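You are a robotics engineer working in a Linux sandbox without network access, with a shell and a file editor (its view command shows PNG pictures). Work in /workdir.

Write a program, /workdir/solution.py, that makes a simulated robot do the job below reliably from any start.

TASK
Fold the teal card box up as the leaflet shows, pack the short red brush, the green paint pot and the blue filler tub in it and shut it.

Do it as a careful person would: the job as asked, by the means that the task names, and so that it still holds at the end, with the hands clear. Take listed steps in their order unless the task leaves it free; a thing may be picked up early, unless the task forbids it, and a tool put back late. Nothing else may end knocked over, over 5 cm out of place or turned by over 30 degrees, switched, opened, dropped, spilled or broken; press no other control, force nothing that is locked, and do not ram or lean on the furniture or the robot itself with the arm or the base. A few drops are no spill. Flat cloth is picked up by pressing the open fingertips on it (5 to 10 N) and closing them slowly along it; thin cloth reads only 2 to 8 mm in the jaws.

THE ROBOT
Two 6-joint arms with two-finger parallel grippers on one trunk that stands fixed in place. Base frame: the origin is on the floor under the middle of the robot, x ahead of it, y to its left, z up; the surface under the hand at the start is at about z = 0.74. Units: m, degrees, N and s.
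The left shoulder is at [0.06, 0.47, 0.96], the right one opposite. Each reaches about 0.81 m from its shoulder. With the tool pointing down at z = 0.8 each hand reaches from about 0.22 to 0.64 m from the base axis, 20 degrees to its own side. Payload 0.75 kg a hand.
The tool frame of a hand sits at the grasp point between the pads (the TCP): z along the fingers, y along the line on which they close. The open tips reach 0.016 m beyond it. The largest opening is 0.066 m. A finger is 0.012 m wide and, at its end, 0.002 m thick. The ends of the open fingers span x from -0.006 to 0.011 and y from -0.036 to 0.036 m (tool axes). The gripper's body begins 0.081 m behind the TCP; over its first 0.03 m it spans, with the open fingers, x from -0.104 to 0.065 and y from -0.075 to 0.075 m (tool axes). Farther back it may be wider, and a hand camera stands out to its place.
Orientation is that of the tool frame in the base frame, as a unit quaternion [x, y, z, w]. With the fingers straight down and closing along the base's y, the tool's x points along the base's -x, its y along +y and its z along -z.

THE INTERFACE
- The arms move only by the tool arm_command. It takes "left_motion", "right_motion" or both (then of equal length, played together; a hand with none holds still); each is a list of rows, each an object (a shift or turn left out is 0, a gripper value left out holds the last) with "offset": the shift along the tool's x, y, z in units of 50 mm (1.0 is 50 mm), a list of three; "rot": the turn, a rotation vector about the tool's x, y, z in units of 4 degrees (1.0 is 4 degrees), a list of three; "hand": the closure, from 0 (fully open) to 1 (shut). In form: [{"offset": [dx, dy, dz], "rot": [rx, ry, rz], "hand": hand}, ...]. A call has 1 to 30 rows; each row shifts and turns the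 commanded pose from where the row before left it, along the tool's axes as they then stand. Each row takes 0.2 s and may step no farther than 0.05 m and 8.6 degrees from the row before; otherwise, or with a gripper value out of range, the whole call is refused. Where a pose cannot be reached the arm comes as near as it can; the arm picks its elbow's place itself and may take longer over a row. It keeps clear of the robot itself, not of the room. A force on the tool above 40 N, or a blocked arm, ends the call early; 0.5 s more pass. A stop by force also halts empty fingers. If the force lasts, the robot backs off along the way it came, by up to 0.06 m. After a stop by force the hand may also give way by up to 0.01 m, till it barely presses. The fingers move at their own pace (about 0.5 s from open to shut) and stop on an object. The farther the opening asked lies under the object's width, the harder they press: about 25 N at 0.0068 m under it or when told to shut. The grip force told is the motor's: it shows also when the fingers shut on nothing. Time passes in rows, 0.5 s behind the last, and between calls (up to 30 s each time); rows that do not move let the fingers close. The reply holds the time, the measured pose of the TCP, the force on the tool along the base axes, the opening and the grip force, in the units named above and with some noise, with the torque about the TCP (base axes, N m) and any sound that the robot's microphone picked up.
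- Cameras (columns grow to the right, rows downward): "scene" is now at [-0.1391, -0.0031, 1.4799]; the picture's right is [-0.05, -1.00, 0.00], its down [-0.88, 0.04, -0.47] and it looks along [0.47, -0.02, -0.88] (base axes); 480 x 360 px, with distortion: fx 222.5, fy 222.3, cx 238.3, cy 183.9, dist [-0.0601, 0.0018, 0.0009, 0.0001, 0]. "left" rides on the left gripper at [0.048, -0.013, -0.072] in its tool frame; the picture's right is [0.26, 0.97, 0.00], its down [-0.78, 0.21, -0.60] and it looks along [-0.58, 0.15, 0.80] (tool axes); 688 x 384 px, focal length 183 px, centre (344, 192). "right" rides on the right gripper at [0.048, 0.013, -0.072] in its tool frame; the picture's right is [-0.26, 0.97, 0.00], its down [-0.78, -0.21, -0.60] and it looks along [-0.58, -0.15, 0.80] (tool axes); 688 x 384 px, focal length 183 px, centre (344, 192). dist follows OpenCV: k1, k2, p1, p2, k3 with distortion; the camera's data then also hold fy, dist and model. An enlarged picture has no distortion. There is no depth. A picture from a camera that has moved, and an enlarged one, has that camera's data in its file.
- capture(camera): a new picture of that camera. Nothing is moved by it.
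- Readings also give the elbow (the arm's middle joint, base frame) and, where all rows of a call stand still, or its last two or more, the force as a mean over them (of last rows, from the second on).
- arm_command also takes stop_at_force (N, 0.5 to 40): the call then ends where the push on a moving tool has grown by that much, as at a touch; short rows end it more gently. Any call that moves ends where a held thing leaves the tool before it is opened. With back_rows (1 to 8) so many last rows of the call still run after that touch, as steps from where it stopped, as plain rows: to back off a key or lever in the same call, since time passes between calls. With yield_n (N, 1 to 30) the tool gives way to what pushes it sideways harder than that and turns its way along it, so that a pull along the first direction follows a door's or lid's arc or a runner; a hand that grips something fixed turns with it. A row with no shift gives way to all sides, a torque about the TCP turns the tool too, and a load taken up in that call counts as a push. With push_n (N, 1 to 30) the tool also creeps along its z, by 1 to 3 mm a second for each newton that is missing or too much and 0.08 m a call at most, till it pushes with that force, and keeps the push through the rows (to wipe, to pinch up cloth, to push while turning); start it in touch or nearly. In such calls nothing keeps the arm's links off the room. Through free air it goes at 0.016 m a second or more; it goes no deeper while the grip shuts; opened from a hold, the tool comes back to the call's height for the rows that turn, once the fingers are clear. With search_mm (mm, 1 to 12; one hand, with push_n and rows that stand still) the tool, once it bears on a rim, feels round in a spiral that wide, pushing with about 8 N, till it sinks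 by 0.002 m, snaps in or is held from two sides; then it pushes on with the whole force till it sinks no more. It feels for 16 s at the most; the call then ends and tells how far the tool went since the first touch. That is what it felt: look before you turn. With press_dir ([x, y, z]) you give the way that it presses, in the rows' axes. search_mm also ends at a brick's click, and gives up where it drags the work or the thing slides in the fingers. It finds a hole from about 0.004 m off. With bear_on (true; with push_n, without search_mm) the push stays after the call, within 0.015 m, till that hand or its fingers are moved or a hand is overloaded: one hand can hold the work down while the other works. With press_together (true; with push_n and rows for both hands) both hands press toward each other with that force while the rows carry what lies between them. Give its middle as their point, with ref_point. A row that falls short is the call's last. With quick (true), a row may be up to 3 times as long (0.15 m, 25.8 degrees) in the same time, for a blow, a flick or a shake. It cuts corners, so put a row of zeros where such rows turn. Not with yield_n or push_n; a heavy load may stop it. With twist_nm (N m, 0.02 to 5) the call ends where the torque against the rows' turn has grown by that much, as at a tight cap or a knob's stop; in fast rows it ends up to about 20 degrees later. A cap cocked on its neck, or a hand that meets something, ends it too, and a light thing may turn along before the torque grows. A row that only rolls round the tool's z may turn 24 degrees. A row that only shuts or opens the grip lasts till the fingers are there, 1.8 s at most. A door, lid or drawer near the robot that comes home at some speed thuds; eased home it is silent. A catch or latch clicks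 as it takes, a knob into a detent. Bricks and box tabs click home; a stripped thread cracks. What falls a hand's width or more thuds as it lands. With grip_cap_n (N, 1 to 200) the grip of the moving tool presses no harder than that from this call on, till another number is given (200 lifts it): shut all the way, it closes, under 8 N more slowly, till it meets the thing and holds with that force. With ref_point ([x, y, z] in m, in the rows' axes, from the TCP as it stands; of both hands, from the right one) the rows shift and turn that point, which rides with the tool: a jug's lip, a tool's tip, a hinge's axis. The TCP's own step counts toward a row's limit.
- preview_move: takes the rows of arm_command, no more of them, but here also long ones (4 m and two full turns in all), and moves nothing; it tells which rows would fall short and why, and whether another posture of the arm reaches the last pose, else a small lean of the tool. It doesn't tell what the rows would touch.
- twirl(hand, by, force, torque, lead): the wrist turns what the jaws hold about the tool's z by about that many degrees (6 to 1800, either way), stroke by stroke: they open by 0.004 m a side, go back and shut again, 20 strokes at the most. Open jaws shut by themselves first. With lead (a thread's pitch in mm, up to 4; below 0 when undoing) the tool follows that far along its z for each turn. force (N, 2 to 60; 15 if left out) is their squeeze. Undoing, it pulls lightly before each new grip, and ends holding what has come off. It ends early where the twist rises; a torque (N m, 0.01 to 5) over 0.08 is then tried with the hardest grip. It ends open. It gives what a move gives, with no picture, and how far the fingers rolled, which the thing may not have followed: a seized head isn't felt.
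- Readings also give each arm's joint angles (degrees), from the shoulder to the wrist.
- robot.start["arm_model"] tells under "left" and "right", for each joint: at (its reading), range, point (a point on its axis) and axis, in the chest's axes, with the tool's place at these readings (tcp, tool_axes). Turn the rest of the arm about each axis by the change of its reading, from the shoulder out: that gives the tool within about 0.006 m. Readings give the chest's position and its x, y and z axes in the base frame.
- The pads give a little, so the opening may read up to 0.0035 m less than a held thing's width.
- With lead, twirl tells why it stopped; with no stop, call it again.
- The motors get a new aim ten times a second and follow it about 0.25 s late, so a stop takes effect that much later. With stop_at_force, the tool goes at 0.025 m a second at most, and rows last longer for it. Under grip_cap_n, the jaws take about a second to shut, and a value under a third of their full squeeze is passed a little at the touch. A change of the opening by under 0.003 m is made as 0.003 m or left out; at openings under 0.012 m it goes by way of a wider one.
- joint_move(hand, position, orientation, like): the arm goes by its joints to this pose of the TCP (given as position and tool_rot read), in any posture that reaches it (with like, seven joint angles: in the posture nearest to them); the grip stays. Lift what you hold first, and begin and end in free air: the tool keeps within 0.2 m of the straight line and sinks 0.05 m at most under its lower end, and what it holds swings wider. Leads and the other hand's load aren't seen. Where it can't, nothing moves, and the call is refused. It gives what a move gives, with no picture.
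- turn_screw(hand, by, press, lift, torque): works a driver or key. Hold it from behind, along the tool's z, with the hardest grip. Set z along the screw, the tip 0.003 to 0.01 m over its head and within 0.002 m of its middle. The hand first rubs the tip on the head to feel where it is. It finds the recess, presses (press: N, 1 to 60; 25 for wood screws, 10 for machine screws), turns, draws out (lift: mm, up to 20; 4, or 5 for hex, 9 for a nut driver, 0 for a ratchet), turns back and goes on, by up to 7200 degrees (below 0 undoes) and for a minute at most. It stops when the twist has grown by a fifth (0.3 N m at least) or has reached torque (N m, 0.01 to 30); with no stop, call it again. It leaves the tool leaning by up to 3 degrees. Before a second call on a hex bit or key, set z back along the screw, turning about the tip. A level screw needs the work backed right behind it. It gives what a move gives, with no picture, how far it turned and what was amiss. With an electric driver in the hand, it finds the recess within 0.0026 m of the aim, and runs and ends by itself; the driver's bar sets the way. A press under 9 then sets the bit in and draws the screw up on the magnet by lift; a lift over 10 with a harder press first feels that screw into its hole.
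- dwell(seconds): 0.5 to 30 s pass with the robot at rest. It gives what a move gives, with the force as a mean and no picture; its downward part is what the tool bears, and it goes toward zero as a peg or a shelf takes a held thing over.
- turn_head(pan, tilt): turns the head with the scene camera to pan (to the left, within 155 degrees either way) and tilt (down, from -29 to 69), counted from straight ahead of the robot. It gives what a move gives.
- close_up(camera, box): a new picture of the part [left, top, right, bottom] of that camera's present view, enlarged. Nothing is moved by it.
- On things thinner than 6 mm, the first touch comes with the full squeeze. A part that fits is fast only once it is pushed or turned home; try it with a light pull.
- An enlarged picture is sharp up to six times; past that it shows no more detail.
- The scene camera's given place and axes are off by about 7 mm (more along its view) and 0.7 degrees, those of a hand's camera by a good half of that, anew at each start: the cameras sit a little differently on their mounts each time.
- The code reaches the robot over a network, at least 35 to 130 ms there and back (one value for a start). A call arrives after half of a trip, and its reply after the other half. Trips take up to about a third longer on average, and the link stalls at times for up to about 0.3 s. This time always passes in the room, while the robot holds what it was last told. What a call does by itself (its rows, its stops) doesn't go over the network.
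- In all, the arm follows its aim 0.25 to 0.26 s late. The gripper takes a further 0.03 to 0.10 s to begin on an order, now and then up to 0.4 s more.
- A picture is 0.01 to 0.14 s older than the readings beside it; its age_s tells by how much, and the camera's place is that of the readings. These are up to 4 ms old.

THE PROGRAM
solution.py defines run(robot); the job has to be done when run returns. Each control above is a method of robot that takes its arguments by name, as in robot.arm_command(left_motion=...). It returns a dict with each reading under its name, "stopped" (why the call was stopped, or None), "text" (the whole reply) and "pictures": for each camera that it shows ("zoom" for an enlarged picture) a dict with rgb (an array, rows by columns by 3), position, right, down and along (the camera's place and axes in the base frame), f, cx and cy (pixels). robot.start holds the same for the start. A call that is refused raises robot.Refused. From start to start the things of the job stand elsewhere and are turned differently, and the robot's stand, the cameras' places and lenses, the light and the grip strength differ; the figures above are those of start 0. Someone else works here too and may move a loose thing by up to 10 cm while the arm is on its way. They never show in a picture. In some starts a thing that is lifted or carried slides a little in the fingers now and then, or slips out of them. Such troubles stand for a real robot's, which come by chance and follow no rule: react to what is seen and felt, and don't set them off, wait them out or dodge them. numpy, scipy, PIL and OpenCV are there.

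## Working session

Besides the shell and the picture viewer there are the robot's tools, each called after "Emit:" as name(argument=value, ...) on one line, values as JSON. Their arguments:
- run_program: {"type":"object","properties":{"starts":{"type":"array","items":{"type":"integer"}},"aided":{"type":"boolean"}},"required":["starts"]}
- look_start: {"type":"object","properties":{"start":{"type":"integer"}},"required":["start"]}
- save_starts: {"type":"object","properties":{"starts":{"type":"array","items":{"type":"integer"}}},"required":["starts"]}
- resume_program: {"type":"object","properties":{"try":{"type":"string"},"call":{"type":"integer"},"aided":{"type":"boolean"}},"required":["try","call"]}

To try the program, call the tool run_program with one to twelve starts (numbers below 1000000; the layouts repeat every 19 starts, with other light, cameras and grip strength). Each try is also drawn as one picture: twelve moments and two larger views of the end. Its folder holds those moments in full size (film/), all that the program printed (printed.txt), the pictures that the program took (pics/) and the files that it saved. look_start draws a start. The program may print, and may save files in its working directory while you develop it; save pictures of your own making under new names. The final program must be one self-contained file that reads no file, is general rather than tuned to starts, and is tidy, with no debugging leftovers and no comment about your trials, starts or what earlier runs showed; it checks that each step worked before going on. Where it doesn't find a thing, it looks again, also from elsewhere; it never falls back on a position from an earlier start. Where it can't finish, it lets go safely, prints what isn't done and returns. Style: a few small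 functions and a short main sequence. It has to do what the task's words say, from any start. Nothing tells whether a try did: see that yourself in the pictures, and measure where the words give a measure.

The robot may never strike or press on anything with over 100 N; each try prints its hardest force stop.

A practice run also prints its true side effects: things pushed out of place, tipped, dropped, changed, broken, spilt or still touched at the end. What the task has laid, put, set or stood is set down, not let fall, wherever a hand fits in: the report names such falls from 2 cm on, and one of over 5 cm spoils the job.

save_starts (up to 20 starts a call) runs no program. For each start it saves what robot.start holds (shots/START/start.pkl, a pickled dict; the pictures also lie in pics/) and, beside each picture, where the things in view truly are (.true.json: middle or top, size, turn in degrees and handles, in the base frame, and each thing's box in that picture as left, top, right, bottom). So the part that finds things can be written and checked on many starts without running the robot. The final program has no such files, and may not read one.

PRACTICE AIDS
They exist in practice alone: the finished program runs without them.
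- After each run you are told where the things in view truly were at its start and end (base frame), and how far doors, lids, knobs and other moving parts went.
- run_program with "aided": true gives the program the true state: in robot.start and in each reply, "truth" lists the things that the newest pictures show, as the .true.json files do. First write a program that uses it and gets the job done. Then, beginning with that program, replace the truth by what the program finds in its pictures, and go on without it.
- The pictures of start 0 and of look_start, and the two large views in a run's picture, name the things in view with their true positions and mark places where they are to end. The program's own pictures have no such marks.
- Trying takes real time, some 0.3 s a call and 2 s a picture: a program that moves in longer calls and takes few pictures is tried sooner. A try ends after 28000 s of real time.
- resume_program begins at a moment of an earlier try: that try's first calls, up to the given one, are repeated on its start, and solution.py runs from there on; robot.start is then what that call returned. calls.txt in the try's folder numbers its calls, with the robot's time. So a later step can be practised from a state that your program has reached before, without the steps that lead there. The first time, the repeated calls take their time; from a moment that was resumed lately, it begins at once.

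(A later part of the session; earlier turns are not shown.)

```bash
cd /workdir && wc -l src/* && cat src/g_job.py && cat src/x_dev.py
```

```text
  113 src/a_geo.py
  114 src/b_box.py
  245 src/c_vis.py
  246 src/d_arm.py
  132 src/e_look.py
  399 src/f_ops.py
  217 src/g_job.py
  106 src/x_dev.py
 1572 total
# ---------------------------------------------------------------- the job

# Where the box stands for a step: the least x, the least distance from the table's near edge, y and yaw.
STATIONS = {'far side': (322, 85, -70, -5), 'near side': (394, 148, -70, -5), 'front': (355, 90, -25, -5),
            'back': (362, 90, 10, 0), 'far wing': (330, 85, 85, 0), 'near wing': (381, 135, 95, 0),
            'flap': (381, 135, 95, 0), 'packing': (345, 88, 10, 0), 'lid': (335, 72, -42, -14)}

# How a panel is folded up from the table: the left hand's pin, the side of the right hand's camera, that hand's
# place and tilt for lifting and for folding, the sweep, the angle at which it is to rest, and the least that will do.
FOLDS = {'far side': ((-15, -5, 33), -Y, (-27, 8), (-60, 16), (12, 20, 10), 88, 82),
         'near side': ((25, 55, 33), -Y, (-33, 8), (0, 8), (12, 20, 10), 88, 82),
         'far wing': ((0, -200, 34), -Y, (-16, 12), (-50, 16), (10, 14, 4), 62, 45),
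         'near wing': ((10, -198, 33), -Y, (12, 8), (50, 8), (10, 14, 4), 62, 45),
         'flap': ((13, -178, 30), -X, (0, 0), (0, 0), (10, 20, 10), 86, 72)}

# Postures over the blank in which the hands' cameras are used: u, v, height, lean, nod and yaw.
VIEWS = [(0, 30, 70, 25, 10, 0), (0, 50, 90, 20, 10, -70), (0, 30, 60, 0, 0, 0), (40, 30, 90, 20, 0, 70), (0, 20, 90, 10, -20, 0)]


class Job(Hands):
    def station(self, name):
        """Where a step is done; a near panel that is to be lifted ends either well on the table or well past its edge."""
        least, margin, y, yaw = STATIONS[name]
        overhangs = margin > 100 and least < self.near + margin - 32
        return on_table(least if overhangs else max(least, self.near + margin), y, yaw)

    def bring(self, name):
        """Move the box to a station, by a wall if it has one."""
        to = self.station(name)
        for reach, swing in (12, 4), (16, 6), (20, 7), (25, 8), (25, 8):
            self.look()
            if self.box.is_at(to, reach, swing) and self.box.T[0, 3] > to[0, 3] - 0.6 * reach:
                return
            if self.box.angle['front wall'] > 80:
                self.slide(self.grip_front(), to)
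            elif self.box.angle['near side'] > 80:
                self.slide(self.grip_wall(self.R, 'near side', -Y), to)
            else:
                self.fetch(to)
            self.clear_hands()
        raise Trouble('the box has not come along')

    def in_the_way(self, thing, T, margin=0):
        """Whether a thing stands where the box comes to be, or the hand that works at its front."""
        (x, y), radius = thing.spine(T).T, thing.width / 2 + margin
        in_lane = abs(x - self.station('front')[0, 3] - 12) < 30 + radius
        return (y - radius < 196 + 1.3 * thing.height * in_lane).any()

    def parking(self, thing, slot, nod):
        """The free place out of the way that is nearest to a slot."""
        def free(T):
            spine, radius, others = thing.spine(T), thing.width / 2, [other for other in self.things if other is not thing]
            gaps = [(spine[:, None] - other.spine(other.T)) / (radius + other.width / 2 + np.array([8, 26])) for other in others]
            gaps += [(spine - other.low_parts(other.T)) / (radius + 18) for other in others if other.long]
            return (spine[0, 0] - radius > self.near + 12 and T[1, 3] + radius < self.left - 12
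                    and min(np.linalg.norm(gap, axis=-1).min() for gap in gaps) > 1 and not self.in_the_way(thing, T, 6))
        places = [on_table(x, y) for x in np.arange(max(274, 258 + 1.5 * nod), self.near + 300, 6) for y in range(200, 440, 6)]
        for T in sorted(places, key=lambda T: (T[0, 3] > self.near + 260, distance(T, slot))):
            if free(T):
                return T
        raise Trouble(f'there is no room for the {thing.name}')

    def park(self, thing):
        def act():
            slot = on_table(max(367, self.near + 135) + 2.55 * thing.place[0], min(self.left - 40, 265))
            T, nod = self.reach_for(thing, slot[0, 3])
            self.carry(thing, T, nod, self.parking(thing, slot, nod))

        def done():
            self.find(*self.things)
            return not self.in_the_way(thing, thing.T)
        self.ensure(f'putting the {thing.name} aside', act, done)

    def prepare(self, station):
        """Put aside what is in the way, and bring the box to a station."""
        self.find(*self.things)
        for _ in range(6):
            blocking = [thing for thing in self.things if self.in_the_way(thing, thing.T)]
            if blocking:
                self.park(max(blocking, key=lambda thing: (max(thing.T[1, 3], 150), -thing.place[0])))
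        self.bring(station)

    def get_ready(self):
        def again():
            self.prepare('far side')
            self.calibrate(VIEWS[1:] + VIEWS[:1], 6)
        self.get_bearings()
        self.ensure('locating the hands', lambda: self.calibrate(VIEWS, 2), lambda: self.L.views and self.R.views)
        self.ensure('laying the blank ready', again, lambda: min(len(self.L.views), len(self.R.views)) >= 4)

    def fold(self, name):
        """Fold a panel up from the table."""
        pin, camera, lifting, folding, sweep, wanted, least = FOLDS[name]
        top, pushes = wanted / 0.665 + 11, cycle((16, 17, 18.5))

        def act():
            nonlocal top
            self.prepare(name)
            holder, bent = self.pin(self.L, *pin), self.box.angle[name]
            fork = Fork(self.box, name, camera, *(lifting if bent < 8 else folding))
            self.R.travel(fork.at(extent(name) + 8, 25, 8, 62).T, 62)
            if bent < 8:
                self.break_in(holder, self.R, fork, next(pushes))
            elif bent > wanted - 25:
                top = min(top + (wanted - bent) / 0.665, 162)
            self.sweep(holder, self.R, Fork(self.box, name, camera, *folding), top, *sweep)

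        def done():
            if self.inspect(*family(name)) < 15 or 'wing' in name:
                self.R.travel(Fork(self.box, name, camera, 0, 10).at(45, 70, 0, 66).T, 66)
                measure(self.R.picture(), self.box, name, range(0, 94, 3), 0)
                self.measured([name])  #dev
                self.clear_hands()
            return self.box.angle[name] >= least
        self.ensure(f'folding the {name} up', act, done, 9)

    def fold_ears(self, end):
        ears = [f'{where} {end} ear' for where in (FAR, NEAR)]

        def unfolded():
            return [ear for ear in ears if self.box.angle[ear] < 72]

        def act():
            self.prepare(end)
            if end == 'front':
                self.pin(self.R, 0, -66, 28, 20, 40)
            else:
                self.L.follow([self.grip_front().step()])
            for ear in unfolded():
                self.look(20)
                self.fold_ear(*((self.L, ear, 46) if end == 'front' else (self.R, ear, 40)))

        def done():
            self.inspect(*ears)
            return not unfolded()
        self.ensure(f'folding the {end} ears in', act, done)

    def fold_front(self):
        def lift():
            self.prepare('front')
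            fork = Fork(self.box, 'front wall', -X)
            self.L.travel(fork.at(111, 40, 40, 62).T, 62)
            self.slip_under(self.grip_wall(self.R, 'near side', -Y), self.L, fork, 97, 8, about((100, 0, 0), Y, 9))
            self.R.withdraw()
            self.stand_up(self.pin(self.R, 0, -66, 28, 20, 40), self.L, fork, 97, 12, 3, 90, 38)

        def roll():
            self.prepare('front')
            holder, fork = self.pin(self.R, 0, -66, 28, 20, 40), Fork(self.box, 'front wall', -X, finger=-1)
            self.roll_over(holder, self.L, fork)
            self.click_home(holder, self.L, fork)
        self.ensure('raising the front wall', lift, lambda: self.inspect('front wall') >= 25)
        self.ensure('rolling the front wall over the ears', roll, lambda: self.inspect('front wall') >= 82)

    def raise_back(self):
        def act():
            self.prepare('packing')
            grip, fork = self.grip_front(), Fork(self.box, 'back wall', -X)
            self.slip_under(grip, self.R, fork, 210, 14, about((0, 88, 0), -X, 5.3))
            self.stand_up(grip, self.R, fork, 210, 18, 8, 98, 55)
        self.ensure('raising the back wall', act, lambda: self.inspect('back wall') >= 30)

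    def pack(self, thing):
        def place():
            return self.box.T @ pose((*thing.place, CARD))

        def act():
            self.bring('packing')
            self.find(*self.things)
            self.carry(thing, *self.reach_for(thing, 0), place())

        def done():
            self.look()
            self.find(thing)
            return thing.set_down and distance(thing.T, place()) < 14
        thing.set_down = False
        self.ensure(f'packing the {thing.name}', act, done)

    def shut(self):
        def act():
            if self.box.angle['lid'] < 55:
                grip = self.grip_wall(self.L, 'far side', -Y, 0, 30, 46, -30)
                self.slide(grip, self.station('lid'))
                self.look(30)
                self.swing_lid(grip)
                self.tuck_wings()
            else:
                self.R.travel(self.astride(self.R, 90, self.box.angle['lid'] - 10, 100, 36).T, 66, height=150)
            self.tuck_flap()

        def done():
            self.robot.dwell(seconds=10)
            self.inspect('lid', 'back wall', 'lid')
            return self.box.angle['back wall'] + self.box.angle['lid'] >= 176
        self.ensure('shutting the lid', act, done, 3)


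def work(job):
    job.get_ready()
    job.fold('far side')
    job.fold('near side')
    job.fold_ears('front')
    job.fold_front()
    job.fold_ears('back')
    for name in 'far wing', 'near wing', 'flap':
        job.fold(name)
    job.raise_back()
    for thing in job.things:
        job.pack(thing)
    job.shut()


def run(robot):
    try:
        work(Job(robot))
    except (Trouble, robot.Refused) as trouble:
        print(f'Not done: {trouble}, and all that comes after it.')
# ================= dev helpers
import pickle, base64, zlib
np.set_printoptions(precision=1,suppress=True,linewidth=200)
OUT=[]
def print(*a): OUT.append(' '.join(f'{x:.1f}' if isinstance(x,float) else str(x) for x in a)+'\n')
class Rec:
    def __init__(s,robot): s.r=robot; s.start=robot.start; s.Refused=robot.Refused; s.log=[]; s.truth={t['name']:t for t in robot.start.get('truth',[])}; s.fresh=list(s.truth); s.n=0; s.tag=''; s.time=0
    def __getattr__(s,f):
        def g(**k):
            r=getattr(s.r,f)(**k); s.n+=1; s.time=r.get('time_s',s.time)
            if r.get('truth'): s.truth.update({t['name']:t for t in r['truth']}); s.fresh=[t['name'] for t in r['truth']]
            d={a:b for a,b in r.items() if a!='pictures'}; d['pictures']={c:{a:b for a,b in p.items() if a!='rgb'} for c,p in r.get('pictures',{}).items()}; d['tag']=s.tag
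            s.log.append((s.n,f,k,d))
            if r.get('stopped'): print('STOPPED',s.n,r['stopped'])
            extra=[l for l in r.get('text','').split('\n') if l and not l.startswith(('left_','right_','time_s','chest','head pan')) and 'joints allow' not in l and 'stops so far' not in l]
            if extra and f not in('capture','close_up'): print('TEXT',s.n,' '.join(extra)[:300])
            return r
        return g
TRUE={n:'teal card box '+n.replace('far','left').replace('near','right').replace('wing','lid wing').replace('flap','lid flap') for n in list(PANELS)[1:]}
SHORT=dict(zip(list(PANELS)[1:],'F T I B L FL fS fF fB fW nS nF nB nW'.split()))
MARKS={'side':((86.5,0),(109.1,0)),'front ear':((109.8,83.4),(109,112)),'back ear':((109.8,-83),(109,-108.5)),'wing':((81.8,-213.3),(99.3,-216)),'front wall':((0,86.6),(0,109.5)),'wall top':((0,131.8),(0,135.3)),'inner wall':((0,138.5),(0,160.7)),'back wall':((0,-86.5),(0,-109.1)),'lid':((0,-131.4),(0,-213))}
def true_box(truth,fresh=None,flat=True):
    b=Box(np.eye(4)); P=[[0,0,1.4]]; Q=[truth['teal card box']['centre']]
    for n,t in TRUE.items():
        if t in truth: b.angle[n]=truth[t]['now']
    if fresh and TRUE['back wall'] not in fresh and TRUE['lid'] in fresh:
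        t=truth['teal card box']; p=apply(inv(on_table(*np.array(t['centre'][:2])*1000,t['yaw']+180)),np.array(truth[TRUE['lid']]['centre'])*1000); b.angle['back wall']=heading((-86.5-p[1],p[2]-1.4))-0.65*b.angle['lid']
    for n,t in TRUE.items():
        m=MARKS.get(n.replace('far ','').replace('near ',''))
        if m and t in (fresh or truth) and ('wing' not in n or b.angle['back wall']<1) and all(TRUE[p] in (fresh or truth) for p in [PANELS[n][0]] if p!='base'):
            for (u,v),key in zip(m,('pivot','centre')): P.append(apply(b.panel(n),(u*(-1 if 'near' in n else 1),v,1.4))); Q.append(truth[t][key])
    P,Q=np.array(P),np.array(Q)*1000
    if len(P)<4:
        t=truth['teal card box']; b.T=on_table(Q[0,0],Q[0,1],t['yaw']+180); return b
    U,_,V=np.linalg.svd((Q-Q.mean(0)).T@(P-P.mean(0))); R=U@np.diag([1,1,np.linalg.det(U@V)])@V
    b.T=pose(Q.mean(0)-R@P.mean(0),R)
    if flat: b.T=on_table(b.T[0,3],b.T[1,3],heading(R[:,0]))
    return b
def est_force(a):
    qc=a.solve(a.command,a.q)[0]; sag,play=a.slack(a.q); F,p,ax=a.chain(a.q); w=1/(play*STIFFNESS)
    return np.linalg.lstsq(np.cross(ax,F[:3,3]-p)/1000*w[:,None],STIFFNESS*(qc+sag-a.q-play*a.lead)*w,rcond=None)[0]
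ITEM={'red brush':'short red brush','blue tub':'blue filler tub','green pot':'green paint pot'}
class Halt(Exception): pass
class Dev(Job):
    def __init__(s,robot):
        rec=Rec(robot); s.skip=s.count=s.depth=0; s.gauge=None
        if RESUME:
            st=pickle.loads(zlib.decompress(base64.b64decode(RESUME))); rec.n=st['n']; rec.truth={**st['truth'],**rec.truth}
            def make(C,d): o=C.__new__(C); o.__dict__.update(d); return o
            s.__dict__.update(st['job']); s.robot=rec; s.L,s.R=(make(Arm,{**st[k],'robot':rec}) for k in 'LR'); s.box=make(Box,st['box']); s.wide=make(Picture,{**st['wide'],'teal':np.zeros((360,480))})
            s.things=things()
            for t,d in zip(s.things,st['things']): t.__dict__.update(d)
            s.skip=st['count']
            for a in s.L,s.R:
                was=a.told; a.read(robot.start)
                if distance(was,a.told)>3: print('DIVERGED',a.name); a.aimed=a.q; a.lose_command()
        else: Job.__init__(s,rec)
    def get_bearings(s):
        if not s.skip: Job.get_bearings(s); s.gauge=None
    def ensure(s,what,act,done,tries=5):
        if s.depth==0:
            s.count+=1
            if s.count<=s.skip: return
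            if s.count>STOP: raise Halt
        print('  '*s.depth+'==',s.count,what,'t',s.robot.time); s.depth+=1; s.robot.tag=f'{s.count}'
        try: Job.ensure(s,what,act,done,min(tries,TRIES+2*(tries>5)))
        finally: s.depth-=1
        if s.depth==0: s.mark()
    def mark(s):
        s.robot.dwell(seconds=0.5)
        st=dict(n=s.robot.n,truth=s.robot.truth,count=s.count,job={k:getattr(s,k) for k in ('correction','near','left','gauge','gains')},box=s.box.__dict__,things=[dict(T=t.T,set_down=t.set_down) for t in s.things],wide={k:getattr(s.wide,k) for k in ('T','f','c','k')},**{k:{x:y for x,y in a.__dict__.items() if x!='robot'} for a,k in ((s.L,'L'),(s.R,'R'))})
        pickle.dump(st,open(f'ck_{s.count}.pkl','wb'))
    def true(s,flat=True): return true_box(s.robot.truth,s.robot.fresh,flat) if 'teal card box' in s.robot.truth else None
    def seen(s,before):
        b=s.true()
        if b is None: return
        if s.gauge is None: s.gauge=b.T@inv(s.box.T)
        d=difference(b.T,s.gauge@s.box.T)[[0,1,5]]
        if abs(d).max()>5.5 or distance(before,s.box.T)>15: print(f'[{s.robot.n}] look err',d,'moved',difference(before,s.box.T)[[0,1,5]])
    def measured(s,names):
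        b=s.true(); print(f'[{s.robot.n}] measured',' '.join(f"{SHORT[n]}={s.box.angle[n]:.0f}"+(f"({b.angle[n]:.0f})" if b else '') for n in dict.fromkeys(names)),'at',s.box.T[:2,3],heading(s.box.T[:3,0]))
    def found(s,t):
        q=s.robot.truth.get(ITEM[t.name])
        if q and s.gauge is not None:
            d=(s.gauge@t.T)[:2,3]-np.array(q['centre'][:2])*1000
            if abs(d).max()>9: print(f'[{s.robot.n}] find err',t.name,d)
    def state(s,*ks):
        b=s.true(False)
        if b is None: return ''
        return f"box {b.T[:3,3]-[0,0,TABLE]} {rotvec(b.T[:3,:3])} "+' '.join(f"{SHORT[n]}={a:.0f}"+('' if TRUE[n] in s.robot.fresh else '?') for n,a in b.angle.items() if (n in ks if ks else abs(a)>1))
    def rep(s,tag,a,*ks): print(f'[{s.robot.n}] .',tag,s.state(*ks),'| gap',a.gap,'err',s.box.T[:3,:3].T@difference(a.goal,a.T)[:3],'F',(s.box.T[:3,:3].T@est_force(a)).round())
    def snap(s,tag,P=(0,0,20),w=50):
        if not SNAPS: return
        old,s.robot.tag=s.robot.tag,tag; u,v=s.wide.pixel(apply(s.box.T,P))
        s.robot.close_up(camera='scene',box=[int(u-w),int(v-w*.75),int(u+w),int(v+w*.75)]); s.robot.tag=old
SNAPS=True; TRIES=3
def run(robot):
    d=Dev(robot)
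    try: work(d); print('ALL DONE',d.state())
    except Halt: pass
    except Exception:
        import traceback; print(traceback.format_exc()[-900:])
    finally:
        print('end t',d.robot.time,'calls',d.robot.n)
        pickle.dump((d.robot.start,d.robot.log),open('log.pkl','wb'))
        open('out.txt','w').write(''.join(OUT))
```

```bash
cd /workdir && cat src/f_ops.py
```

```text
# ---------------------------------------------------------------- hand movements

class Fork:
    """Poses of an open hand astride a crease, given by one fingertip in the crease's frame."""

    def __init__(self, box, name, camera, along=0, tilt=0, finger=1):
        self.box, self.name, self.along, self.tilt, self.finger, self.sink = box, name, along, tilt, finger, 0
        self.outer = np.sign(self.frame[:3, 1] @ camera)

    @property
    def frame(self):
        return self.box.crease(self.name) @ pose((0, self.along, -self.sink))

    def at(self, x, z, lean, gap, fx=0, fz=0):
        tip = np.array([0, self.finger * self.outer * gap / 2, 0])
        floor = (2 + (gap + 2) * (self.finger < 0)) * sin(lean) + 5 * sin(self.tilt) - 0.4
        hand = pose((x, 0, max(z, floor)), turn(Y, lean) @ turn(X, -self.outer * self.tilt)) @ aim(0, -Z, self.outer * X)
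        return Step(self.frame @ hand @ pose(-tip), gap, self.frame[:3, :3] @ (fx, 0, fz), tip)

    def on_edge(self, length, angle, lean, gap, inward=0, along=0, overlap=0):
        """The fingertip at the edge of a panel bent by an angle, or past the edge by an overlap."""
        R = turn(-Y, angle)
        x, _, z = R @ (length, 0, -CARD / 2) - turn(-Y, max(angle, 90 - lean)) @ X * overlap
        fx, _, fz = R @ (-inward, 0, along)
        return self.at(x, z, lean, gap, fx, fz)

    def tip_of(self, arm):
        return apply(inv(self.frame) @ arm.T, (0, self.finger * self.outer * arm.gap / 2, 0))[::2]

    def angle_of(self, arm):
        return heading(self.tip_of(arm)) + np.degrees(CARD / 2 / np.linalg.norm(self.tip_of(arm)))


class Holder:
    """A hand that keeps the box on the table."""

    def __init__(self, arm, T, force):
        self.arm, self.T, self.force = arm, T, force

    def step(self, share=1):
        return Step(self.T, None, -share * self.force * Z)

    def against(self, arm, steps):
        """Hold against the other hand's sideways push while it takes its steps."""
        def counter(step):
            push = -0.7 * step.force * [1, 1, 0]
            lever = (apply(step.T, step.at) - self.T[:3, 3]) * [1, 1, 0]
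            return Step(self.T, None, push - self.force * Z, twist=np.cross(lever, push))
        play({arm: steps, self.arm: [counter(step) for step in steps]})


class Hands(Workplace):
    """The movements that the job is made of."""

    def hover(self, arm, T, gap):
        """Come over a pose given in the box's frame, and see that the box hasn't been moved meanwhile."""
        before = self.box.T
        arm.travel(before @ raised(T, 62 - T[2, 3]), gap)
        self.look()
        if distance(before, self.box.T) > 15:
            raise Trouble('the box has been moved')
        return self.box.T @ T

    def pin(self, arm, u, v, tilt, force=22.5, gap=58, swing=0):
        """Press the box down with two fingertips, feeling for the height at which they meet it."""
        hand = aim((0, 0, CARD + 5 * sin(tilt)), (0, -arm.side * sin(tilt), -cos(tilt)), arm.side * X)
        T = self.hover(arm, pose((u, v, 0), turn(Z, swing)) @ hand, gap)
        holder, above = Holder(arm, raised(T, 3), force), raised(T, 15)
        arm.follow([Step(P) for P in line(arm.goal, above, 15) + line(above, holder.T, 5)]
                   + [holder.step(share) for share in np.linspace(0, 1, 5)])
        for _ in range(4):
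            miss = arm.T[2, 3] - holder.T[2, 3] - 1.5
            if abs(miss) > 1:
                holder.T = raised(holder.T, miss)
                arm.follow([holder.step()] * 2)
        print('pin height', holder.T[2, 3] - T[2, 3])  #dev
        self.rep('pinned', arm, '-')  #dev
        return holder

    def haul(self, holders, to):
        """Drag the flat blank along by the fingertips that pin it; returns how far it has lagged behind any of them."""
        paths = {}
        for holder in holders:
            poses = [P @ inv(self.box.T) @ holder.T for P in line(self.box.T, to, 10, 2)]
            pull = 0.45 * holder.force * unit(poses[-1][:3, 3] - holder.T[:3, 3])
            holder.T = poses[-1]
            paths[holder.arm] = [Step(T, None, pull - holder.force * Z) for T in poses + poses[-1:] * 2] + [holder.step()] * 2
        play(paths)
        self.box.T = to
        self.look()
        self.rep('hauled', holders[-1].arm, '-')  #dev
        return max(distance(holder.T, self.box.T @ inv(to) @ holder.T) for holder in holders)

    def fetch(self, to):
        """Drag the blank to a station: the right hand brings it near, and it takes both to turn it."""
        yaw, holders, lag = heading(self.box.T[:3, 0]), [], 0
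        if abs(self.box.T[1, 3] - to[1, 3]) > 25 or not self.box.is_at(to, 90, 4):
            spots = (np.clip(10 - 1.2 * yaw, 10, 50), -185), (50, -150), (55, -110)
            spot = max(spots, key=lambda spot: min(apply(self.box.T, (*spot, 0))[0], 285))
            holders.append(self.pin(self.R, *spot, 0, 12, 50, -yaw))
            askew = max(0, -yaw - 8)
            nearer = on_table(max(to[0, 3] + askew, 322 + 3 * askew), to[1, 3], yaw)
            if distance(self.box.T, nearer) > 25 and self.haul(holders, nearer) > 50:
                return
        u = np.clip(470 - apply(self.box.T, 109 * Y)[0], -45, 0)
        spot = (u, 109, 25, 15) if holders else (0, 10, 33, 14)
        holders.append(self.pin(self.L, *spot, 50, -heading(self.box.T[:3, 0])))
        for _ in range(3):
            if lag < 35 and not self.box.is_at(to, 5, 2 if len(holders) > 1 else 5):
                lag += self.haul(holders, to)

    def grip_wall(self, arm, name, camera, inset=0, radius=26, along=0, tilt=0):
        x, _, z = turn(-Y, self.box.angle[name]) @ (radius, 0, inset)
        T = self.hover(arm, inv(self.box.T) @ Fork(self.box, name, camera, along, tilt).at(x, z, 0, 0).T, 30)
        arm.follow([Step(P) for P in line(arm.goal, T, 10)] + [Step(T, 0)] * 3)
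        self.rep('gripped', arm, name)  #dev
        if arm.gap < 1 or arm.gap > 14:
            raise Trouble(f'the {name} is not between the fingers')
        return Holder(arm, T, 8)

    def grip_front(self):
        return self.grip_wall(self.L, 'front wall', -X, 3.3, 20)

    def slide(self, grip, to):
        """Move the box by the wall that is gripped."""
        T = to @ inv(self.box.T) @ grip.T
        grip.arm.follow([grip.step(0)] + [Step(P) for P in line(grip.T, T, 12, 3)] + [Step(T)] * 2)
        grip.T, self.box.T = T, to

    def break_in(self, holder, arm, fork, push):
        """Lift a flat panel a little by friction: the fingertip pushes on its edge and carries it up."""
        def lifting(angle, share=1, reach=0):
            return fork.on_edge(length + reach, angle, 8, 62, push * share, min(0.5 + angle / 30, 1) * share * 250 / length)

        def caught():
            return np.linalg.norm(fork.tip_of(arm)) > length - 9
        length, top = extent(fork.name), 20
        fork.sink = 7 * (apply(fork.frame, length * X)[0] < self.near - 8)
        holder.against(arm, [fork.at(length + x, z, 8, 62, -inward, -down) for x, z, inward, down in keyed(
            (8, 22, 0, 0), (5, 8, 4, 0, 0), (1, 8, 0, 0, 1), (2, 8, 0, 0, 6), (5, 0, 0, 7, 6), (4, 0, 0, push, 4))])
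        self.rep('touch', arm, fork.name)  #dev
        holder.against(arm, [lifting(angle) for angle in range(2, 22, 3)])
        self.rep(f'up {fork.angle_of(arm):.0f} {fork.tip_of(arm)}', arm, fork.name)  #dev
        for wanted, most in (23, 12), (20, 6):
            if caught():
                start, top = top, top + np.clip(wanted - np.degrees((fork.tip_of(arm)[1] - 0.7) / length), 0, most)
                holder.against(arm, [lifting(*key) for key in keyed((start,), (4, top), (3, top))])
                self.rep(f'more {top:.0f} {fork.tip_of(arm)}', arm, fork.name)  #dev
        self.rep(f'held {fork.angle_of(arm):.0f} {fork.tip_of(arm)}', arm, fork.name)  #dev
        lifted = caught()
        holder.against(arm, [lifting(top, *key) for key in keyed((0.5, 0), (2, 0, 2), (2, 0, 14))])
        if not lifted:
            raise Trouble('the fingertip has slipped off the edge')
        self.box.angle[fork.name] = 8
        self.look(20)
        self.rep('off', arm, fork.name)  #dev

    def sweep(self, holder, arm, fork, top, overlap, lean, hold):
        """Get a fingertip under a panel's edge, fold the panel over, and hold it there while the crease sets."""
        length = extent(fork.name)

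        def behind(angle, along):
            return fork.on_edge(length, angle, lean, 24, 0, along, overlap)
        arm.go(fork.at(length + 8, 6, 8, 60).T, gap=60, step=8)
        holder.against(arm, [fork.at(x, 0, 8, 60, -inward, -down) for x, inward, down in
                             keyed((length + 8, 0, 1), (2, length + 7, 0, 3), (4, length - 3, 9, 2))])
        self.rep('under', arm, fork.name)  #dev
        self.box.angle[fork.name] = 50
        holder.against(arm, [fork.on_edge(length, *key) for key in keyed(
            (12, 8, 60, 11, 3, 6), (4, 30, 8, 60, 7, 4, overlap), (4, 55, 10, 50, 2, 4, overlap),
            (5, 85, 14, 36, 0, 4.5, overlap), (10, top - 4, lean, 24, 0, 6, overlap))])
        self.box.angle[fork.name] = aimed = top - 4
        self.look(20)
        self.rep(f'top {fork.angle_of(arm):.0f}/{top:.0f}', arm, fork.name)  #dev
        for _ in range(3):
            if abs(top - fork.angle_of(arm)) > 2:
                aimed += np.clip(top - fork.angle_of(arm), -8, 12)
                holder.against(arm, [behind(aimed, 6)] * 2)
                self.rep(f'top {fork.angle_of(arm):.0f}', arm, fork.name)  #dev
        self.robot.dwell(seconds=hold)
        holder.against(arm, [behind(*key) for key in keyed((top, 5), (7, 0.55 * top, 0))])
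        arm.go(raised(arm.goal, 40))
        self.box.angle.update({**dict.fromkeys(family(fork.name), -18), fork.name: 0.665 * (top - 11)})

    def fold_ear(self, arm, name, radius, top=143):
        """Push an ear round its upright crease with one fingertip, low down so that its wall stays upright."""
        fork = Fork(self.box, PANELS[name][0], arm.side * Y, tilt=15)
        hinge = self.box.crease(name)[:3, 3] * [1, 1, 0] + (TABLE + 11) * Z
        inward, forward = -fork.frame[:3, 0], self.box.crease(name)[:3, 0]
        hand = fork.at(0, 0, 4, 0).T[:3, :3]
        finger = np.array([(a * (5 + 0.3 * s), b * fork.outer * (2 + 0.38 * s), -s)
                           for a in (1, -1) for b in (0, 1) for s in (0, 28)]) @ hand.T

        def behind(angle, gap, clear, force):
            along, normal = forward * cos(angle) + inward * sin(angle), inward * cos(angle) - forward * sin(angle)
            tip = hinge + min(radius, radius + 0.47 * angle) * along - normal * ((finger @ normal).max() + CARD / 2 + clear)
            at = fork.outer * gap / 2 * Y
            return Step(pose(tip, hand) @ pose(-at), gap, force * normal, at)
        arm.travel(behind(-55, 62, 2, 0).T, 62)
        arm.follow([behind(*key) for key in keyed((-55, 62, 2, 0), (5, -10, 62, 0, 0.5), (6, 40, 44, 0, 1.2),
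                                                  (6, 90, 30, 0, 1), (7, top, 24, 0, 1.5))])
        self.rep('top', arm, name, PANELS[name][0])  #dev
        self.robot.dwell(seconds=7)
        arm.follow([behind(*key) for key in keyed((top, 24, 0, 1), (7, 75, 24, 3, 0))])
        arm.go(raised(arm.goal, 45))
        self.box.angle[name] = 0.665 * (top - 11)

    def slip_under(self, grip, arm, fork, length, depth, tipping):
        """Tip the box by the wall that is gripped, and put a fingertip under the edge that rises."""
        level, steps = self.box.T, [fork.at(x, 3, 40, 62) for x in np.linspace(length + 14, length - depth, 6)]
        arm.travel(steps[0].T, 62)
        self.slide(grip, level @ tipping)
        self.rep('tipped', grip.arm, fork.name)  #dev
        arm.follow(steps)
        self.slide(grip, level)
        self.rep('under', arm, fork.name)  #dev

    def stand_up(self, holder, arm, fork, length, overlap, hold, top, rest):
        """Raise a wall by the far edge of the panels that hang on it, pushing lightly so that they stay straight."""
        rows, lift = int(length / 25) + 2, 250 / length
        holder.against(arm, [fork.on_edge(length, angle, lean, 62, *more) for angle, lean, *more in keyed(
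            (700 / length, 40, 1, 0.5 * lift, overlap), (rows, 25, 40, 0.7 * lift, lift, overlap),
            (rows, 50, 40, 0, 0.7 * lift, overlap), (rows + 3, top, 25, 0, lift, 24))])
        self.rep('stand', arm, fork.name)  #dev
        self.robot.dwell(seconds=hold)
        holder.against(arm, [fork.on_edge(length, angle, 25, 62, 0, *more) for angle, *more in
                             keyed((top, lift, 24), (rows, rest, 0, 10), (3, rest, 0, -12), (2, rest + 4, 0, -25))])
        self.box.angle[fork.name] = 42

    def roll_over(self, holder, arm, fork):
        """Stand the front wall up and roll its inner wall over the ears, one finger leading and one backing the wall."""
        def rolled(wall, top, bend, radius, lean, gap, force):
            R = turn(-Y, wall + bend)
            hinge = turn(-Y, wall) @ (45.3 * X + turn(-Y, top) @ X * 6.7)
            (x, _, z), (fx, _, fz) = hinge + R @ (radius, 0, -CARD / 2 - 2 * max(sin(wall + bend), 0)), R @ Z * force
            return fork.at(x, z, lean, max(gap, (2 - x) / cos(lean)), min(fx, 0), fz)
        wall = self.box.angle['front wall']
        if self.box.angle['inner wall'] > 20:
            keys = (wall, 40, 90, 36, 40, 62, 0), (9, 90, 70, 100, 30, 20, 42, 3)
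            arm.travel(rolled(*keys[0]).T, 62, height=110)
        else:
            keys = ((wall - 4, 0, 0, 40, 20, 30, 0), (4, wall + 13, 0, 0, 36, 20, 40, 0.5), (7, 90, 0, 0, 36, 20, 60, 3),
                    (7, 90, 30, 45, 34, 20, 51, 6), (6, 90, 55, 80, 24, 20, 44, 8))
            arm.travel(fork.at(97 * cos(wall) + 16, 97 * sin(wall) - 9, 20, 30).T, 30, height=120)
        self.box.angle.update({'wall top': 80, 'inner wall': 100})
        holder.against(arm, [rolled(*key) for key in keyed(
            *keys, (5, 90, 90, 100, 12, 20, 20, 14), (8, 90, 95, 105, 12, 20, 20, 14), (6, 90, 95, 115, 33, 16, 20, 6),
            (4, 90, 95, 135, 35, 6, 20, 5), (4, 90, 95, 150, 38, 0, 20, 5))])
        self.rep(f'rolled {fork.tip_of(arm)}', arm, *FRONT)  #dev

    def click_home(self, holder, arm, fork):
        """Squeeze the inner wall against the front wall, and rock it downward until its tabs click into their slots."""
        def closing(x, z, lean, down, opening=1):
            step = fork.at(x, z, lean, (1.6 - x) * cos(lean) - (47 - z) * sin(min(lean, 0)), 0, -down)
            step.gap *= opening
            return step
        arm.clicks = 0
        holder.against(arm, [closing(*key) for key in keyed((-27, 11, 0, 3), (3, -22, 8, -5, 2), (3, -15, 6, -6, 1), (3, -7, 6, 2, 2))]
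                       + [closing(-7, 6, 2, 2, 0)] * 4)
        self.rep(f'squeezed {fork.tip_of(arm)} {arm.grip}', arm, *FRONT)  #dev
        for lean, down in (-10, 12), (-14, 14), (-18, 16), (-18, 20):
            if not arm.clicks:
                arm.follow([closing(-7, 6, *key, 0) for key in keyed((4, 4), (3, 2, down), (8, lean, down), (4, 0, 8))])
                self.rep(f'rocked {lean}', arm, *FRONT)  #dev
        gap = 30 if arm.clicks else 66
        arm.follow([fork.at(-3 - opening / 2, z, 0, opening) for z, opening in keyed((9, 9), (4, 12, gap), (5, 90, gap))])
        self.rep('out', arm, *FRONT)  #dev
        self.box.angle['front wall'] = 90 if arm.clicks else 50

    def astride(self, arm, wall, lid, reach, u, down=0, squeeze=0):
        """One fingertip on the lid, u from its middle, and the other lower down beside the wing on that side."""
        out, tilt = -arm.side, (-4 if arm.side > 0 else np.interp(wall + lid, (90, 155), (50, 38)))
        top = self.box.T @ pose((0, -86.5, CARD / 2), turn(X, 180 - wall)) @ pose(45 * Y, turn(X, -lid))
        slant, lean = turn(X, wall + lid + tilt - 180), turn(Y, out * 22)
        R = lean @ slant if arm.side > 0 else slant @ lean
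        hand = pose((out * u, reach, CARD / 2 + 5 * abs(slant[1, 2])), R) @ aim(0, -Z, X) @ pose(out * 33 * Y)
        return Step(top @ hand, 66, top[:3, :3] @ (-out * squeeze, 0, -down), out * 33 * Y * np.sign(squeeze - 0.1))

    def press_lid(self, arms, *keys):
        """Take hands astride the lid through keys of its angle, their u, their push and their squeeze."""
        play({arm: [self.astride(arm, 90, lid, 100, *more) for lid, *more in keyed(*keys)] for arm in arms})
        self.box.angle.update({'back wall': 90, 'lid': keyed(*keys)[-1][0]})
        self.rep(f'lid {keys[-1]}', arms[-1], *LID)  #dev

    def swing_lid(self, holder):
        """Stand the back wall up by the lid, and bring the lid forward until its wings are just over the sides."""
        R, wall, lid = self.R, self.box.angle['back wall'] - 12, min(self.box.angle['lid'], 34)
        steps = [self.astride(R, *key) for key in keyed(
            (wall, lid, 190, 52, 0), (3, wall, lid, 150, 52, 0), (5, max(60, wall), lid, 145, 52, 0.5),
            (6, 90, lid, 130, 52, 1.5), (7, 90, 34, 100, 52, 2.5))]
        R.travel(steps[0].T, 66, height=150)
        holder.against(R, steps)
        holder.arm.withdraw()
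        self.box.angle.update({'back wall': 90, 'lid': 35})
        self.rep('swung', R, *LID)  #dev

    def tuck_wings(self):
        """Squeeze the wings together with both hands, and lower the lid until they are between the sides."""
        L, R = self.L, self.R
        L.go(pose((0, 90, 20)) @ L.goal)
        self.look(20)
        ready = self.astride(L, 90, 31, 100, 54).T
        L.travel(pose((0, 160, 60)) @ ready, 66, height=200)
        L.go(pose((0, -5, 60)) @ ready, ready)
        self.press_lid((L, R), (34, 53, 1, 0), (2, 35, 44, 1, 0), (8, 38, 18, 1, 11), (1, 38, 18, 1, 11))
        span = (apply(R.T, 33 * Y) - apply(L.T, -33 * Y)) @ self.box.T[:3, 0]
        print('span', span)  #dev
        if span > 163:
            raise Trouble('the wings have not gone in')
        self.box.angle.update({'far wing': 112, 'near wing': 112})
        self.look(30)
        self.press_lid((L, R), (38, 18, 1, 11), (6, 62, 18, 2, 9), (1, 62, 18, 2, 9), (4, 64, 36, 2, 0))
        L.go(pose((-10, 0, 70)) @ L.goal, pose((-10, 160, 90)) @ L.goal)
        self.box.angle.update({'far wing': 88, 'near wing': 88})
        pic = self.look(40)
        for wing in 'far wing', 'near wing':
            measure(pic, self.box, wing, range(0, 76, 5), 400)
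            if self.box.angle[wing] < 80:
                raise Trouble(f'the {wing} is outside')

    def tuck_flap(self):
        """Push the flap back with the left fingertips while the right hand presses the lid home."""
        def prongs(v, z, push=0):
            return Step(self.box.T @ aim((0, v, z), (0, -sin(40), -cos(40)), -X), 50, -push * self.box.T[:3, 1])
        L, R = self.L, self.R
        L.travel(prongs(135, 62).T, 50, height=110)
        self.press_lid([R], (self.box.angle['lid'], 36, 2), (3, 73, 36, 3))
        self.look(30)
        L.follow([prongs(*key) for key in keyed((125, 60, 0), (3, 92, 59, 0), (4, 78.5, 59, 1.5))])
        self.rep('prongs', L, *LID)  #dev
        self.snap('prongs', (0, 50, 50), 40)  #dev
        self.press_lid([R], (73, 36, 3), (4, 80, 36, 4))
        L.follow([prongs(*key) for key in keyed((78.5, 59), (2, 92, 63), (3, 140, 75))])
        self.press_lid([R], (80, 36, 4), (4, 90, 36, 4))
        self.robot.dwell(seconds=8)
        self.press_lid([R], (90, 36, 4), (3, 90, 38, 0), (4, 82, 42, 0))
        R.go(pose((-30, -50, 60)) @ R.goal)
        self.box.angle.update({'lid': 91, 'flap': 90})

    def grasp(self, thing, farthest):
        """A thing's pose, turned as the left hand best takes it, and how far that hand leans to keep its wrist near."""
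        walls = apply(self.box.T, rim(PANELS['base'][3])[:, :3])[:, :2]
        near = [(other.spine(other.T), other.width / 2) for other in self.things if other is not thing] + [(walls, 5)]

        def cost(choice):
            T, nod = choice
            room = min(np.linalg.norm(thing.low_parts(T, nod) - points, axis=-1).min() - radius for points, radius in near)
            return 5 * self.L.overreach(T @ thing.hold(nod)) - min(room, 22) + abs(heading(T[:3, 0])) / 20 + nod / 3
        yaws = [(heading(thing.T[:3, 0]) + 110) % 180 - 110] if thing.long else range(-100, 61, 20)
        nods = np.interp(max(thing.T[0, 3], farthest), (380, 480), (0, 20)), 28, 38
        return min([(on_table(*thing.T[:2, 3], yaw), nod) for yaw in yaws for nod in nods], key=cost)

    def reach_for(self, thing, farthest):
        """Bring the open left hand over a thing, following it if it has been moved."""
        confirmed = False
        for _ in range(6):
            T, nod = self.grasp(thing, farthest)
            self.L.travel(raised(T @ pose(-1.5 * nod * thing.long * X) @ thing.hold(nod), 55), 66)
            seen = thing.find(self.L.picture(), T[:2, 3], 170)
            print('hand sees', thing.name, None if seen is None else difference(thing.T, seen)[[0, 1, 5]], 'yaw', heading(T[:3, 0]), 'nod', nod)  #dev
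            if seen is not None:
                swung, thing.T = (heading(seen[:3, 0]) - heading(T[:3, 0]) + 90) % 180 - 90, seen
                if distance(T, seen) < 15 and abs(swung * thing.long) < 15:
                    return pose(seen[:3, 3], turn(Z, swung * thing.long) @ T[:3, :3]), nod
            elif confirmed:
                return T, nod
            else:
                self.clear_hands()
                self.find(thing)
                confirmed = distance(T, thing.T) < 8
        raise Trouble(f'the {thing.name} does not stay put')

    def carry(self, thing, T, nod, to):
        """Pick a thing up, take it along just over what is in between, and set it down."""
        def holding():
            return thing.width - 12 < L.gap < thing.width + 3
        L, start, end, box = self.L, T @ thing.hold(nod), to @ thing.hold(nod), self.box.T
        into_box = to[2, 3] > TABLE + 1
        height = 51 if into_box else 42
        L.go(raised(start, 45), start, gap=thing.opening, step=12)
        L.follow([Step(start, 0)] * 4)
        self.rep('grip', L, '-')  #dev
        try:
            if holding():
                L.go(raised(start, height), raised(end, height), step=20)
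            if holding() and into_box:
                self.look()
                L.go(raised(self.box.T @ inv(box) @ end, height))
        finally:
            if holding():
                spot = raised(L.goal, end[2, 3] - L.goal[2, 3])
                L.follow([Step(P) for P in line(L.goal, raised(spot, 8), 15) + line(raised(spot, 8), spot, 3)])
            thing.set_down = holding()
            self.rep('down', L, '-')  #dev
            L.follow([Step(L.goal, thing.width + 14)] * 3 + [Step(raised(L.goal, h)) for h in (5, 15, 35, 55)])


FRONT = ('front wall', 'wall top', 'inner wall', 'far front ear', 'near front ear', 'far side', 'near side')  #dev
LID = ('back wall', 'lid', 'flap', 'far wing', 'near wing')  #dev
```

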